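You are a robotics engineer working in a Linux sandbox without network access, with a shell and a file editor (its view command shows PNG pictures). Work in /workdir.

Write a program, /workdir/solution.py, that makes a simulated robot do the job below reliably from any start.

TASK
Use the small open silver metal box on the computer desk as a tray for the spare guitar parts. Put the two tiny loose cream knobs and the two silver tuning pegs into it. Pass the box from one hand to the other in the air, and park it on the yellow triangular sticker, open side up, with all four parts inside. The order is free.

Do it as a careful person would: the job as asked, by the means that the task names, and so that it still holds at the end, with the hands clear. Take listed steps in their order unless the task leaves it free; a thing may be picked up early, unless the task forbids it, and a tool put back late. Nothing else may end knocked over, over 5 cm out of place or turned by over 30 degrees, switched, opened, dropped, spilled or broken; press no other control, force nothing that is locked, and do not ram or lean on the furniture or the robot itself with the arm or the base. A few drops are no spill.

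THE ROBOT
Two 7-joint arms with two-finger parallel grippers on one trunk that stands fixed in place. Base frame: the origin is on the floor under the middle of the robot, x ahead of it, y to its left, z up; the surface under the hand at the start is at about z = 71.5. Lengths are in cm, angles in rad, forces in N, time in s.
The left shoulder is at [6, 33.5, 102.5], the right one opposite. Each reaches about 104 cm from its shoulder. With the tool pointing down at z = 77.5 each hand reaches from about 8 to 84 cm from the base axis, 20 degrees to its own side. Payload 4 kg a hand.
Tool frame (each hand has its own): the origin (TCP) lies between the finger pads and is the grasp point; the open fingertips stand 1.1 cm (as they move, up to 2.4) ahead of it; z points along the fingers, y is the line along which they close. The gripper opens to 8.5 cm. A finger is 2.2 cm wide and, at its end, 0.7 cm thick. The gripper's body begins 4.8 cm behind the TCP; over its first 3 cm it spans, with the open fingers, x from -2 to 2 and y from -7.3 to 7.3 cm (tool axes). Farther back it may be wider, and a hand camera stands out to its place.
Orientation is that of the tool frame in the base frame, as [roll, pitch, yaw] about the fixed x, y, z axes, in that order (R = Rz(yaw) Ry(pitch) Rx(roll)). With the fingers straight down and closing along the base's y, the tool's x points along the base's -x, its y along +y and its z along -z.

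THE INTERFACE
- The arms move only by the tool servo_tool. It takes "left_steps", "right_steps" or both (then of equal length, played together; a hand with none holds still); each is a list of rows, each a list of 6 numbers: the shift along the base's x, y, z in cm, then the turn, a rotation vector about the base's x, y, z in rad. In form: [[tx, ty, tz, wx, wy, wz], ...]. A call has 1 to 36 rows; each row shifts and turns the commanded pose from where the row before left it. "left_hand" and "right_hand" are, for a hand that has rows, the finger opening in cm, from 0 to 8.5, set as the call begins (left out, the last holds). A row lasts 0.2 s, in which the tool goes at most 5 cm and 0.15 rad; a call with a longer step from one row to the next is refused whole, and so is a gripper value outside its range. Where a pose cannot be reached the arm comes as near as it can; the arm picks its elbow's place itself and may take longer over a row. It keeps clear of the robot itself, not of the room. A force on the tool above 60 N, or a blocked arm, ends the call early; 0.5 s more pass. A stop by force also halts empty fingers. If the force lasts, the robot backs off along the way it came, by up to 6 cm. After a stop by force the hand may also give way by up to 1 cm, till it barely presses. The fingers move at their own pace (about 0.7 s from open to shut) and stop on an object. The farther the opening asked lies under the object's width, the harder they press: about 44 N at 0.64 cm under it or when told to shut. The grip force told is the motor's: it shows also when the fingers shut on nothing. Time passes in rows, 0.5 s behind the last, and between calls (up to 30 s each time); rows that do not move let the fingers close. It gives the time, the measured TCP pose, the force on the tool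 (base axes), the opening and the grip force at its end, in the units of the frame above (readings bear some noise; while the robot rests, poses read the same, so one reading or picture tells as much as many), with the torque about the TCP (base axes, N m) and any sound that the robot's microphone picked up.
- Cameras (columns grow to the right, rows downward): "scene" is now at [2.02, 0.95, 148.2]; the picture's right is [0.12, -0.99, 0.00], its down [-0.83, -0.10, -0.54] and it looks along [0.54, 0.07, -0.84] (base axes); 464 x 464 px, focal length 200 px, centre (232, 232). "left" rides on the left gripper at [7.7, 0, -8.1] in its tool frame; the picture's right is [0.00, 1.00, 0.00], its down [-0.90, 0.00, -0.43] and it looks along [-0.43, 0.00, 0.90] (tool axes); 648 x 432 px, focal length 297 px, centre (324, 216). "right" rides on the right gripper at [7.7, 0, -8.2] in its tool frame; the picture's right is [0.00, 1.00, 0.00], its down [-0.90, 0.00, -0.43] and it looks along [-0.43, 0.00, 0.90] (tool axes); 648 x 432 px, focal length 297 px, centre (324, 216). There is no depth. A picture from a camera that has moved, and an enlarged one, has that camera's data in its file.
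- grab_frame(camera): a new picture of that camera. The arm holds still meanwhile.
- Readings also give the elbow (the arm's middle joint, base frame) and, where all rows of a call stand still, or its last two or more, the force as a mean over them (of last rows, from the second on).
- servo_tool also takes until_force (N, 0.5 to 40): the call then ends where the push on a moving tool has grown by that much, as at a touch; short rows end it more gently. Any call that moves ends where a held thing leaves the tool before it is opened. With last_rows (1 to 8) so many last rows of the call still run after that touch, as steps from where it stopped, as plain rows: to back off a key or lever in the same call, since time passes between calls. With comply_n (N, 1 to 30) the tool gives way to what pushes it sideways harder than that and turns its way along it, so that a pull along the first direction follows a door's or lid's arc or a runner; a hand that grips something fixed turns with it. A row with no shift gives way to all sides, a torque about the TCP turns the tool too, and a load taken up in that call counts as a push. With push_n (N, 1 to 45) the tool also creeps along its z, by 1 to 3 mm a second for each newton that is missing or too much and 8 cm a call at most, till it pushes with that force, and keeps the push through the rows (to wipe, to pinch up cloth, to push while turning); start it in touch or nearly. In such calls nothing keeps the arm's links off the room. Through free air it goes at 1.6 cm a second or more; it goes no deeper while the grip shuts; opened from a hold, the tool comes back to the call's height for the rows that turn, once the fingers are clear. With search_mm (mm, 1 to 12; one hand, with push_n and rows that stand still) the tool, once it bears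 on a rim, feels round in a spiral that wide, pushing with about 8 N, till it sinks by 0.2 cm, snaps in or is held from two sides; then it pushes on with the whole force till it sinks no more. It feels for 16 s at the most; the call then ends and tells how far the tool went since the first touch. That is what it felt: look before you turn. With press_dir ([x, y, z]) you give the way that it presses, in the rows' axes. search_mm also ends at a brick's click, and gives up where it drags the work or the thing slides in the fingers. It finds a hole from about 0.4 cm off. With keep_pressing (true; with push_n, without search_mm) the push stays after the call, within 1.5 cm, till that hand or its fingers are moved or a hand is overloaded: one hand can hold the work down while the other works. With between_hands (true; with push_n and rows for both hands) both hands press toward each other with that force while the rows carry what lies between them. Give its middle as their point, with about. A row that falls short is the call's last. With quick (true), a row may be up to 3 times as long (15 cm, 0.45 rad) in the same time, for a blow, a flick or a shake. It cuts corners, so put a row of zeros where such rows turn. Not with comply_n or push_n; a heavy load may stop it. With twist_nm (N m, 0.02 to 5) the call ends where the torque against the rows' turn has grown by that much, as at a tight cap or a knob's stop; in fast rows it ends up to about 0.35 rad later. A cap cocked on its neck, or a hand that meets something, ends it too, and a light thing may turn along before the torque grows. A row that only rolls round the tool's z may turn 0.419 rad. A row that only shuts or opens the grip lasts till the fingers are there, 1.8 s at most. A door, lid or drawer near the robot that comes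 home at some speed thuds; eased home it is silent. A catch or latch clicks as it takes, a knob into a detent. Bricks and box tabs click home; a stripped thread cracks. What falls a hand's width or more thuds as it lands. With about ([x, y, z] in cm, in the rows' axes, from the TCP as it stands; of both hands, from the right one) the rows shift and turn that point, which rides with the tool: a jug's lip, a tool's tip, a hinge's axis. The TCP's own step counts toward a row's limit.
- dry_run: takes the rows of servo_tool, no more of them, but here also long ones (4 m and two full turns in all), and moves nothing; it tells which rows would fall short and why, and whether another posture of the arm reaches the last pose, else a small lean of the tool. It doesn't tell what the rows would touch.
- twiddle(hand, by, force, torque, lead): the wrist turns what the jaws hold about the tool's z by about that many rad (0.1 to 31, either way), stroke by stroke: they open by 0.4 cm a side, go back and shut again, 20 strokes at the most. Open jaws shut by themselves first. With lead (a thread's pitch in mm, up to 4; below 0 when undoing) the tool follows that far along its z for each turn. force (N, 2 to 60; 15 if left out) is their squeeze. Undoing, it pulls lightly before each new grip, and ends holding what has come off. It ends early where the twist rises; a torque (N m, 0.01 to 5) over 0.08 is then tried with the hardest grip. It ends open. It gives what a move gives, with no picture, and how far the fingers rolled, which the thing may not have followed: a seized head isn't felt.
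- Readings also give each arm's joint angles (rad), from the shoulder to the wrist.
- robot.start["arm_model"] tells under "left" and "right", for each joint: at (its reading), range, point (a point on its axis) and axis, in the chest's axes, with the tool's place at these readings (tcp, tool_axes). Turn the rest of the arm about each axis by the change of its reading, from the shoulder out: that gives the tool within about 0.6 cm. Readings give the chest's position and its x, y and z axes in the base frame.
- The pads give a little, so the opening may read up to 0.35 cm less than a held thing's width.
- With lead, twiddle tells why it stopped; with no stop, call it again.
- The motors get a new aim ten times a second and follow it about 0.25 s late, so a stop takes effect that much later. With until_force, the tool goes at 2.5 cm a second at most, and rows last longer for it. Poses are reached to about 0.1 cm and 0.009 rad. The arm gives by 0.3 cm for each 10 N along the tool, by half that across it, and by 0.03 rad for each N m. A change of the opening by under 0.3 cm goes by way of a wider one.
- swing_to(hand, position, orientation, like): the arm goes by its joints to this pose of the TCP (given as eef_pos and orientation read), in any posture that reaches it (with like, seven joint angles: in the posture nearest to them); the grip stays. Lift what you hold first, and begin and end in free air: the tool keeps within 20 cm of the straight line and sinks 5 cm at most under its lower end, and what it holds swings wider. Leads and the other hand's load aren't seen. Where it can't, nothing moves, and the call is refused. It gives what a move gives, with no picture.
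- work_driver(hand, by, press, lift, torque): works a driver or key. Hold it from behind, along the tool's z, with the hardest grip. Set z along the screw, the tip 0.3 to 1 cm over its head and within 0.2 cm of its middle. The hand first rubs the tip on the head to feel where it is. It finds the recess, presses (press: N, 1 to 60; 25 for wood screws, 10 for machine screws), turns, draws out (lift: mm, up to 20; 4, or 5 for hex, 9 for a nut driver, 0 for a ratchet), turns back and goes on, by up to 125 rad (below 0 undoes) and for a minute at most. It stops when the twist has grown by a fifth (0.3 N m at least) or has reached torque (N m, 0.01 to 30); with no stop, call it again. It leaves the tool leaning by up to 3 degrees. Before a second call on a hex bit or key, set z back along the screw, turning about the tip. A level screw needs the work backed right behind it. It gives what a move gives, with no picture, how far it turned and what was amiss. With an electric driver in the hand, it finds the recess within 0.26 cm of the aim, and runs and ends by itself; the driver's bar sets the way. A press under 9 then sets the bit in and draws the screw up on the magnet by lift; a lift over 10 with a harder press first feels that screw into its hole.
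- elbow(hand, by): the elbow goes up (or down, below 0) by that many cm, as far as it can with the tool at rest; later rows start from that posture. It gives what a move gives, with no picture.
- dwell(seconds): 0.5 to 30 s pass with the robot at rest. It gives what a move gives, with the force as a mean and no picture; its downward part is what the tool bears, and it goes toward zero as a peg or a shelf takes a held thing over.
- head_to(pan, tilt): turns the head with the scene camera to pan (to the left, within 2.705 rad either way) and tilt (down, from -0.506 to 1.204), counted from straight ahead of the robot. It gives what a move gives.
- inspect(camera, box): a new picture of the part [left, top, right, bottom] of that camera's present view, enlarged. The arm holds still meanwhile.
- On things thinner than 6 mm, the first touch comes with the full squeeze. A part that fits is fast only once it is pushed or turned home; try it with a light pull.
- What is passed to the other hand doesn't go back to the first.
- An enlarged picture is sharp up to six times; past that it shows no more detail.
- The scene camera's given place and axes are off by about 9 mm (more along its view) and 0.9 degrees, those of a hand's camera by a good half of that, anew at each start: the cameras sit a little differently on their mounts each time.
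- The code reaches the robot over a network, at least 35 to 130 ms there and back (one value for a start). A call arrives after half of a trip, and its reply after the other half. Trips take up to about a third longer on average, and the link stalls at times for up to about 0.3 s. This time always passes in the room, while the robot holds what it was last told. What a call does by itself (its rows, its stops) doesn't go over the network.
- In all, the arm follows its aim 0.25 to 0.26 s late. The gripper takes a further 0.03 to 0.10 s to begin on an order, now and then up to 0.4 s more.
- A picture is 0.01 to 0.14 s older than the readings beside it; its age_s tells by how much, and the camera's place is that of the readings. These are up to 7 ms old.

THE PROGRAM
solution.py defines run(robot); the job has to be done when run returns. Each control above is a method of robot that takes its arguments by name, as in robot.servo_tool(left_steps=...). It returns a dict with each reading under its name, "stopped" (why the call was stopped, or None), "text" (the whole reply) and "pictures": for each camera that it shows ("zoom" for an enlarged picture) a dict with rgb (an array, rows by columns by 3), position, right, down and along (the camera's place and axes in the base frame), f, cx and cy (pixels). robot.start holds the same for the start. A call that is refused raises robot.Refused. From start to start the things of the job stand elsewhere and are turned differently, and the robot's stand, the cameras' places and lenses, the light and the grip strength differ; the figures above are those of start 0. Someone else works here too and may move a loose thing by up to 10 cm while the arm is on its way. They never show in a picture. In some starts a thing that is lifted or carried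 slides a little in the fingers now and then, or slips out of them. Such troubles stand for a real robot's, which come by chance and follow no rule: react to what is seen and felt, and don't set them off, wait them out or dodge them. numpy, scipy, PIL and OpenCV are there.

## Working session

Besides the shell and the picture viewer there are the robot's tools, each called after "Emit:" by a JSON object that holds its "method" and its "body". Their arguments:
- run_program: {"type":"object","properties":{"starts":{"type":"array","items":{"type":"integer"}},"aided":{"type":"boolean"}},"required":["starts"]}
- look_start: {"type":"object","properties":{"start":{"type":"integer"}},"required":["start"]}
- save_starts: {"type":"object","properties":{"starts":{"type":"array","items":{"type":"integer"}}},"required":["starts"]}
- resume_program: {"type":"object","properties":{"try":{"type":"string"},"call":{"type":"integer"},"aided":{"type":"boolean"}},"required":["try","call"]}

Start 0 reads:
time_s: 0.0
left_eef_pos: [43.89, 13.71, 107.18]
left_orientation: [-3.141, 0.0, 3.141]
left_contact_force: [-0.2, 0.5, 0.2]
left_torque: [-0.05, 0.01, -0.01]
left_width: 8.51
left_gripper_force: 0.1
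left_joint angles: [-0.04, 0.361, -0.742, 1.431, 0.243, 1.442, 2.442]
left_elbow: [20.36, 34.26, 142.18]
right_eef_pos: [40.96, -20.89, 111.17]
right_orientation: [-3.142, 0.001, -3.141]
right_contact_force: [0.2, -0.4, -0.2]
right_torque: [-0.01, 0.0, 0.04]
right_width: 8.51
right_gripper_force: 0.1
right_joint angles: [-0.579, 0.353, -1.286, 1.477, 0.339, 1.562, 2.449]
right_elbow: [17.18, -41.58, 142.13]
chest position: [-0.01, 0.01, 102.48]
chest axes: [[1.0, -0.0002, 0.0], [0.0002, 1.0, 0.0], [0.0, 0.0, 1.0]]
head pan, tilt: [0.124, 0.998]
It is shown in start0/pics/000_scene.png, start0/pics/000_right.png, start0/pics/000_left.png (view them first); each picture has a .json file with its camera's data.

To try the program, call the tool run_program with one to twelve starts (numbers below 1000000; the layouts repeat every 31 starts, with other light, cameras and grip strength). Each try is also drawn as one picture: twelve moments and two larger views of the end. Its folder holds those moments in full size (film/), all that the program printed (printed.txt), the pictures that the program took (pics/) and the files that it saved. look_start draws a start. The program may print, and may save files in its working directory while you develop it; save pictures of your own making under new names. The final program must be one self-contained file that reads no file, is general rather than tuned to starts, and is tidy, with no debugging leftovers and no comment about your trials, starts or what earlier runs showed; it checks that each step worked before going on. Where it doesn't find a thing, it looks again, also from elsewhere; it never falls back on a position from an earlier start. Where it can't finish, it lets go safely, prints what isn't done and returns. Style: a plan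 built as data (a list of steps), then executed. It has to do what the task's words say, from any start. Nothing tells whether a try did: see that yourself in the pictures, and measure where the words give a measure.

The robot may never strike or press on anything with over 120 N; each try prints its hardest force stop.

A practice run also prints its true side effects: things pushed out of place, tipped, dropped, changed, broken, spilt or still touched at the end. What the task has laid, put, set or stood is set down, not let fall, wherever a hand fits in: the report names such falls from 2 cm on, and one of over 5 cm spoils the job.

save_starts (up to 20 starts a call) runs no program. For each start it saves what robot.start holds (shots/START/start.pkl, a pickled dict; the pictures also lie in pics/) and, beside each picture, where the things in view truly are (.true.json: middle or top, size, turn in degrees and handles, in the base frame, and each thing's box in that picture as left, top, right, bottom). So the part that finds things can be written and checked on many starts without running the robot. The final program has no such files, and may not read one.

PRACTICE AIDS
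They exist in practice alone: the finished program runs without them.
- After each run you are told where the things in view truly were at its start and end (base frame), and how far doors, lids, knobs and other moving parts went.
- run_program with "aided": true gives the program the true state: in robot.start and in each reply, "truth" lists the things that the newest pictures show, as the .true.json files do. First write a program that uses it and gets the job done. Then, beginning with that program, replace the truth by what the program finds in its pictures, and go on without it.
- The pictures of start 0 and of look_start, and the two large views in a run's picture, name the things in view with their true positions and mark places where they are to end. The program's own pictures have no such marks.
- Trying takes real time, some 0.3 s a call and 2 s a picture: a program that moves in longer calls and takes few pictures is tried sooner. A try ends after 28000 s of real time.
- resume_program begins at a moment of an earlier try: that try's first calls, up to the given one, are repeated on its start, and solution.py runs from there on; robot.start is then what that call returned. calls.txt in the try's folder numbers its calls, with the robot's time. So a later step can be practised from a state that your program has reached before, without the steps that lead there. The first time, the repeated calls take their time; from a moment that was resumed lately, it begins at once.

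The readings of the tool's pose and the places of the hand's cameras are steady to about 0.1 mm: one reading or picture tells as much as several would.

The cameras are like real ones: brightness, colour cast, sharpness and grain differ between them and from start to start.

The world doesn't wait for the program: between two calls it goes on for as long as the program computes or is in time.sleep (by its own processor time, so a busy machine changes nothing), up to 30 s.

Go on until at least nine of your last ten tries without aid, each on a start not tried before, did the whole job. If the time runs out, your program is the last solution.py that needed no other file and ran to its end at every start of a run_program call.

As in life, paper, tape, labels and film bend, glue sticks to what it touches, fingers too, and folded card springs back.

```bash
cd /workdir; ls -laR . | head -50; cat start0/pics/*.json; nproc; free -g; python3 -c "import cv2, scipy, numpy; print(cv2.__version__, scipy.__version__, numpy.__version__)"
```

```text
.:
total 16
drwxr-xr-x  4 agent agent 4096 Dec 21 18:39 .
drwxr-xr-x 22 root  root  4096 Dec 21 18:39 ..
drwxr-xr-x  2 agent agent 4096 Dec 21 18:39 pics
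drwxr-xr-x  3 agent agent 4096 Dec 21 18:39 start0

./pics:
total 8
drwxr-xr-x 2 agent agent 4096 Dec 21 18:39 .
drwxr-xr-x 4 agent agent 4096 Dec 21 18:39 ..

./start0:
total 12
drwxr-xr-x 3 agent agent 4096 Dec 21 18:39 .
drwxr-xr-x 4 agent agent 4096 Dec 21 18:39 ..
drwxr-xr-x 2 agent agent 4096 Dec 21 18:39 pics

./start0/pics:
total 1140
drwxr-xr-x 2 agent agent   4096 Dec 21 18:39 .
drwxr-xr-x 3 agent agent   4096 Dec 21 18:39 ..
-rw-r--r-- 1 agent agent    188 Jan  1  1970 000_left.json
-rw-r--r-- 1 agent agent 387282 Jan  1  1970 000_left.png
-rw-r--r-- 1 agent agent    191 Jan  1  1970 000_right.json
-rw-r--r-- 1 agent agent 422834 Jan  1  1970 000_right.png
-rw-r--r-- 1 agent agent    193 Jan  1  1970 000_scene.json
-rw-r--r-- 1 agent agent 331624 Jan  1  1970 000_scene.png
{"position": [36.3, 13.67, 115.36], "right": [0.0001, 1.0, 0.0003], "down": [0.9028, -0.0002, 0.43], "along": [0.43, 0.0003, -0.9028], "f": 297.2, "cx": 324.0, "cy": 216.0, "age_s": 0.038}{"position": [33.31, -20.98, 119.41], "right": [0.0001, 1.0, 0.001], "down": [0.9024, -0.0005, 0.431], "along": [0.431, 0.0008, -0.9024], "f": 297.2, "cx": 324.0, "cy": 216.0, "age_s": 0.028}{"position": [2.02, 0.95, 148.2], "right": [0.1234, -0.9924, 0.0], "down": [-0.8339, -0.1037, -0.5421], "along": [0.5379, 0.0669, -0.8403], "f": 200.5, "cx": 232.0, "cy": 232.0, "age_s": 0.017}2
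               total        used        free      shared  buff/cache   available
Mem:               3           0           3           0           0           3
Swap:              0           0           0
4.12.0 1.16.1 2.3.5
```

View /workdir/start0/pics/000_scene.png

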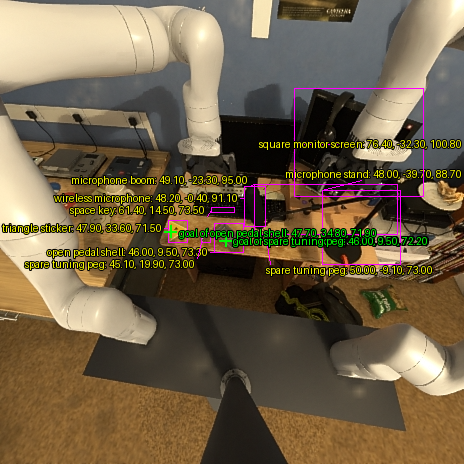

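View /workdir/start0/pics/000_right.png

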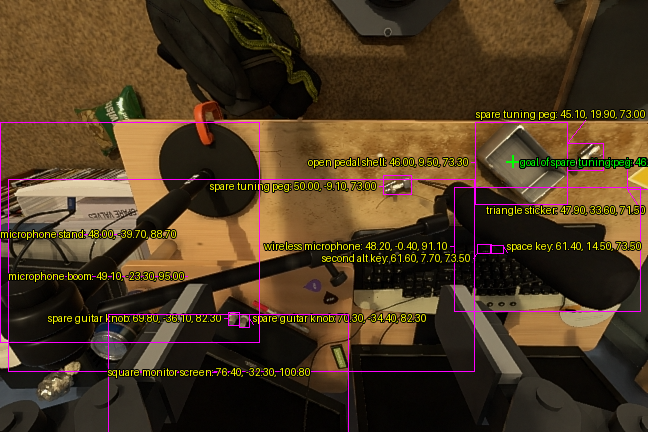

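View /workdir/start0/pics/000_left.png

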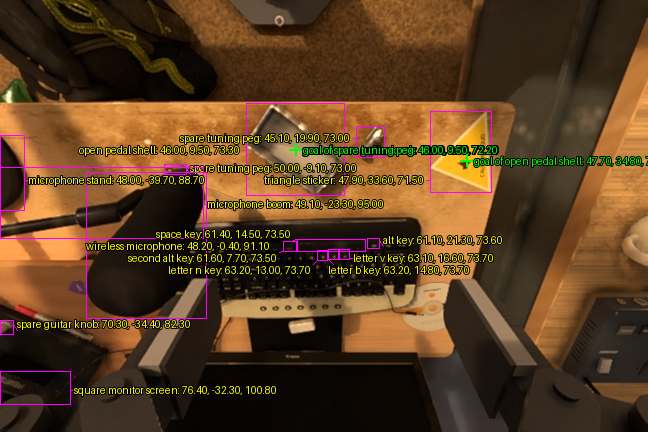

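Emit:
{"method": "save_starts", "body": {"starts": [0,1,2,3,4,5,6,7,8,9,10,11,12,13,14,15,16,17,18,19]}}

```text
shots/0: start.pkl, pics/000_scene.true.json, pics/000_right.true.json, pics/000_left.true.json
shots/1: start.pkl, pics/000_scene.true.json, pics/000_right.true.json, pics/000_left.true.json
shots/2: start.pkl, pics/000_scene.true.json, pics/000_right.true.json, pics/000_left.true.json
shots/3: start.pkl, pics/000_scene.true.json, pics/000_right.true.json, pics/000_left.true.json
shots/4: start.pkl, pics/000_scene.true.json, pics/000_right.true.json, pics/000_left.true.json
shots/5: start.pkl, pics/000_scene.true.json, pics/000_right.true.json, pics/000_left.true.json
shots/6: start.pkl, pics/000_scene.true.json, pics/000_right.true.json, pics/000_left.true.json
shots/7: start.pkl, pics/000_scene.true.json, pics/000_right.true.json, pics/000_left.true.json
shots/8: start.pkl, pics/000_scene.true.json, pics/000_right.true.json, pics/000_left.true.json
shots/9: start.pkl, pics/000_scene.true.json, pics/000_right.true.json, pics/000_left.true.json
shots/10: start.pkl, pics/000_scene.true.json, pics/000_right.true.json, pics/000_left.true.json
shots/11: start.pkl, pics/000_scene.true.json, pics/000_right.true.json, pics/000_left.true.json
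shots/12: start.pkl, pics/000_scene.true.json, pics/000_right.true.json, pics/000_left.true.json
shots/13: start.pkl, pics/000_scene.true.json, pics/000_right.true.json, pics/000_left.true.json
shots/14: start.pkl, pics/000_scene.true.json, pics/000_right.true.json, pics/000_left.true.json
shots/15: start.pkl, pics/000_scene.true.json, pics/000_right.true.json, pics/000_left.true.json
shots/16: start.pkl, pics/000_scene.true.json, pics/000_right.true.json, pics/000_left.true.json
shots/17: start.pkl, pics/000_scene.true.json, pics/000_right.true.json, pics/000_left.true.json
shots/18: start.pkl, pics/000_scene.true.json, pics/000_right.true.json, pics/000_left.true.json
shots/19: start.pkl, pics/000_scene.true.json, pics/000_right.true.json, pics/000_left.true.json
```

```bash
cd /workdir; ls shots/0 shots/0/pics; cat shots/0/pics/000_right.true.json; echo; python3 -c "
import pickle
s=pickle.load(open('shots/0/start.pkl','rb'))
for k,v in s.items():
    if k=='pictures':
        for c,p in v.items(): print(c,{kk:(vv.shape if hasattr(vv,'shape') else vv) for kk,vv in p.items()})
    else: print(k,':',v)
"
```

```text
shots/0:
pics
start.pkl

shots/0/pics:
000_left.json
000_left.png
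000_left.true.json
000_right.json
000_right.png
000_right.true.json
000_scene.json
000_scene.png
000_scene.true.json
{"time_s": 0.0, "things": [{"name": "spare guitar knob", "centre": [70.3, -34.4, 82.3], "size": [1.5, 1.5, 1.8], "yaw": -90.0, "tilt": 0, "foot_top_z": [81.4, 83.2], "box": [239, 314, 249, 327]}, {"name": "open pedal shell", "centre": [46.0, 9.5, 73.3], "size": [6.6, 12.0, 3.6], "yaw": -38.0, "tilt": 0, "foot_top_z": [71.5, 75.1], "box": [475, 122, 567, 204]}, {"name": "spare guitar knob", "centre": [69.8, -36.1, 82.3], "size": [1.5, 1.5, 1.8], "yaw": -90.0, "tilt": 0, "foot_top_z": [81.4, 83.2], "box": [228, 312, 239, 325]}, {"name": "spare tuning peg", "centre": [45.1, 19.9, 73.0], "size": [4.3, 1.8, 3.0], "yaw": -38.0, "tilt": 0, "foot_top_z": [71.5, 74.5], "box": [567, 143, 603, 170]}, {"name": "spare tuning peg", "centre": [50.0, -9.1, 73.0], "size": [4.3, 1.8, 3.0], "yaw": 115.0, "tilt": 0, "foot_top_z": [71.5, 74.5], "box": [383, 175, 411, 194]}, {"name": "triangle sticker", "centre": [47.9, 33.6, 71.5], "size": [12.5, 9.0, 0.1], "yaw": -168.0, "tilt": 0, "foot_top_z": [71.5, 71.6], "box": [627, 164, 648, 189]}, {"name": "microphone boom", "centre": [49.1, -23.3, 95.0], "handles": [[48.9, -15.8, 91.9]], "moves": "turns", "axis": [1.0, 0.02, 0.0], "pivot": [48.0, -39.7, 103.9], "now": -0.0, "shut_open": [0.0, 40.0], "box": [8, 179, 474, 371]}, {"name": "wireless microphone", "centre": [48.2, -0.4, 91.1], "size": [9.2, 5.1, 20.4], "yaw": -90.0, "tilt": 0, "foot_top_z": [80.9, 101.3], "box": [454, 187, 640, 311]}, {"name": "space key", "centre": [61.4, 14.5, 73.5], "handles": [[61.3, 14.5, 73.8]], "moves": "slides", "axis": [0.07, 0.01, -1.0], "now": -0.0, "shut_open": [0.0, 0.3], "box": [490, 245, 503, 253]}, {"name": "second alt key", "centre": [61.6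, 7.7, 73.5], "handles": [[61.6, 7.7, 73.8]], "moves": "slides", "axis": [0.07, 0.01, -1.0], "now": -0.0, "shut_open": [0.0, 0.3], "box": [477, 244, 491, 253]}, {"name": "alt key", "centre": [61.1, 21.3, 73.6], "handles": [[61.1, 21.3, 73.9]], "moves": "slides", "axis": [0.07, 0.01, -1.0], "now": -0.0, "shut_open": [0.0, 0.3]}, {"name": "microphone stand", "centre": [48.0, -39.7, 88.7], "size": [16.0, 16.0, 34.5], "yaw": -90.0, "tilt": 0, "foot_top_z": [71.5, 106.0], "box": [0, 122, 259, 342]}, {"name": "letter b key", "centre": [63.2, 14.8, 73.7], "handles": [[63.1, 14.8, 74.0]], "moves": "slides", "axis": [0.07, 0.01, -1.0], "now": -0.0, "shut_open": [0.0, 0.3]}, {"name": "square monitor screen", "centre": [76.4, -32.3, 100.8], "handles": [[69.1, -40.2, 115.8]], "moves": "turns", "axis": [0.59, 0.81, 0.0], "pivot": [79.1, -34.3, 96.4], "now": -0.1, "shut_open": [-2.0, 15.0], "box": [108, 314, 348, 432]}, {"name": "letter n key", "centre": [63.2, 13.0, 73.7], "handles": [[63.2, 13.0, 74.0]], "moves": "slides", "axis": [0.07, 0.01, -1.0], "now": -0.0, "shut_open": [0.0, 0.3]}, {"name": "letter v key", "centre": [63.1, 16.6, 73.7], "handles": [[63.1, 16.6, 74.0]], "moves": "slides", "axis": [0.07, 0.01, -1.0], "now": -0.0, "shut_open": [0.0, 0.3]}]}
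stopped : None
text : time_s: 0.0
left_eef_pos: [43.89, 13.71, 107.18]
left_orientation: [-3.141, 0.0, 3.141]
left_contact_force: [-0.2, 0.5, 0.2]
left_torque: [-0.05, 0.01, -0.01]
left_width: 8.51
left_gripper_force: 0.1
left_joint angles: [-0.04, 0.361, -0.742, 1.431, 0.243, 1.442, 2.442]
left_elbow: [20.36, 34.26, 142.18]
right_eef_pos: [40.96, -20.89, 111.17]
right_orientation: [-3.142, 0.001, -3.141]
right_contact_force: [0.2, -0.4, -0.2]
right_torque: [-0.01, 0.0, 0.04]
right_width: 8.51
right_gripper_force: 0.1
right_joint angles: [-0.579, 0.353, -1.286, 1.477, 0.339, 1.562, 2.449]
right_elbow: [17.18, -41.58, 142.13]
chest position: [-0.01, 0.01, 102.48]
chest axes: [[1.0, -0.0002, 0.0], [0.0002, 1.0, 0.0], [0.0, 0.0, 1.0]]
head pan, tilt: [0.124, 0.998]
time_s : 0.0
left_eef_pos : [43.89, 13.71, 107.18]
left_orientation : [-3.141, 0.0, 3.141]
left_contact_force : [-0.2, 0.5, 0.2]
left_torque : [-0.05, 0.01, -0.01]
left_width : 8.51
left_gripper_force : 0.1
left_joint angles : [-0.04, 0.361, -0.742, 1.431, 0.243, 1.442, 2.442]
left_elbow : [20.36, 34.26, 142.18]
right_eef_pos : [40.96, -20.89, 111.17]
right_orientation : [-3.142, 0.001, -3.141]
right_contact_force : [0.2, -0.4, -0.2]
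right_torque : [-0.01, 0.0, 0.04]
right_width : 8.51
right_gripper_force : 0.1
right_joint angles : [-0.579, 0.353, -1.286, 1.477, 0.339, 1.562, 2.449]
right_elbow : [17.18, -41.58, 142.13]
chest position : [-0.01, 0.01, 102.48]
chest axes : [[1.0, -0.0002, 0.0], [0.0002, 1.0, 0.0], [0.0, 0.0, 1.0]]
head pan, tilt : [0.124, 0.998]
scene {'position': (3,), 'right': (3,), 'down': (3,), 'along': (3,), 'f': 200.5, 'cx': 232.0, 'cy': 232.0, 'age_s': 0.017, 'rgb': (464, 464, 3)}
right {'position': (3,), 'right': (3,), 'down': (3,), 'along': (3,), 'f': 297.2, 'cx': 324.0, 'cy': 216.0, 'age_s': 0.028, 'rgb': (432, 648, 3)}
left {'position': (3,), 'right': (3,), 'down': (3,), 'along': (3,), 'f': 297.2, 'cx': 324.0, 'cy': 216.0, 'age_s': 0.038, 'rgb': (432, 648, 3)}
arm_model : {'left': {'at': [-0.04067, 0.36146, -0.74142, 1.43117, 0.24312, 1.44217, 2.44241], 'range': [[-3.05433, 3.05433], [-2.19911, 2.19911], [-3.05433, 3.05433], [0.03491, 2.53073], [-3.05433, 3.05433], [-2.04204, 2.04204], [-3.05433, 3.05433]], 'point': [[6.0, 33.0, -12.84], [5.98, 33.54, 0.0], [13.39, 34.48, 19.68], [20.43, 34.29, 39.51], [35.87, 20.5, 36.99], [43.9, 13.72, 35.64], [43.89, 13.71, 18.89]], 'axis': [[0.0, 0.0, -1.0], [-0.0407, 0.9992, 0.0], [0.3533, 0.0144, 0.9354], [0.6012, 0.7626, -0.2388], [0.7589, -0.6385, -0.1281], [0.6438, 0.7652, 0.0], [0.0001, -0.0001, -1.0]], 'slides': [False, False, False, False, False, False, False], 'tcp': [43.89, 13.71, 4.69], 'tool_axes': [[-1.0, 0.0002, -0.0001], [0.0002, 1.0, -0.0001], [0.0001, -0.0001, -1.0]]}, 'right': {'at': [-0.57875, 0.35308, -1.28613, 1.47655, 0.33842, 1.56155, 2.44852], 'range': [[-3.05433, 3.05433], [-2.19911, 2.19911], [-3.05433, 3.05433], [0.03491, 2.53073], [-3.05433, 3.05433], [-2.04204, 2.04204], [-3.05433, 3.05433]], 'point': [[6.0,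 -33.0, -12.84], [5.71, -33.45, 0.0], [11.45, -37.96, 19.74], [17.15, -41.48, 39.69], [32.81, -27.7, 39.73], [40.95, -20.92, 39.64], [40.95, -20.9, 22.9]], 'axis': [[0.0, 0.0, 1.0], [0.547, 0.8372, 0.0], [-0.2894, 0.1891, -0.9383], [-0.6003, 0.7277, 0.3318], [-0.7695, -0.6386, 0.0083], [-0.6386, 0.7695, -0.0002], [-0.0009, -0.0005, 1.0]], 'slides': [False, False, False, False, False, False, False], 'tcp': [40.96, -20.9, 8.69], 'tool_axes': [[-1.0, 0.0003, -0.0009], [0.0003, 1.0, 0.0005], [0.0009, 0.0005, -1.0]]}}
```

Emit:
{"method": "save_starts", "body": {"starts": [20,21,22,23,24,25,26,27,28,29,30]}}

```text
shots/20: start.pkl, pics/000_scene.true.json, pics/000_right.true.json, pics/000_left.true.json
shots/21: start.pkl, pics/000_scene.true.json, pics/000_right.true.json, pics/000_left.true.json
shots/22: start.pkl, pics/000_scene.true.json, pics/000_right.true.json, pics/000_left.true.json
shots/23: start.pkl, pics/000_scene.true.json, pics/000_right.true.json, pics/000_left.true.json
shots/24: start.pkl, pics/000_scene.true.json, pics/000_right.true.json, pics/000_left.true.json
shots/25: start.pkl, pics/000_scene.true.json, pics/000_right.true.json, pics/000_left.true.json
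shots/26: start.pkl, pics/000_scene.true.json, pics/000_right.true.json, pics/000_left.true.json
shots/27: start.pkl, pics/000_scene.true.json, pics/000_right.true.json, pics/000_left.true.json
shots/28: start.pkl, pics/000_scene.true.json, pics/000_right.true.json, pics/000_left.true.json
shots/29: start.pkl, pics/000_scene.true.json, pics/000_right.true.json, pics/000_left.true.json
shots/30: start.pkl, pics/000_scene.true.json, pics/000_right.true.json, pics/000_left.true.json
```

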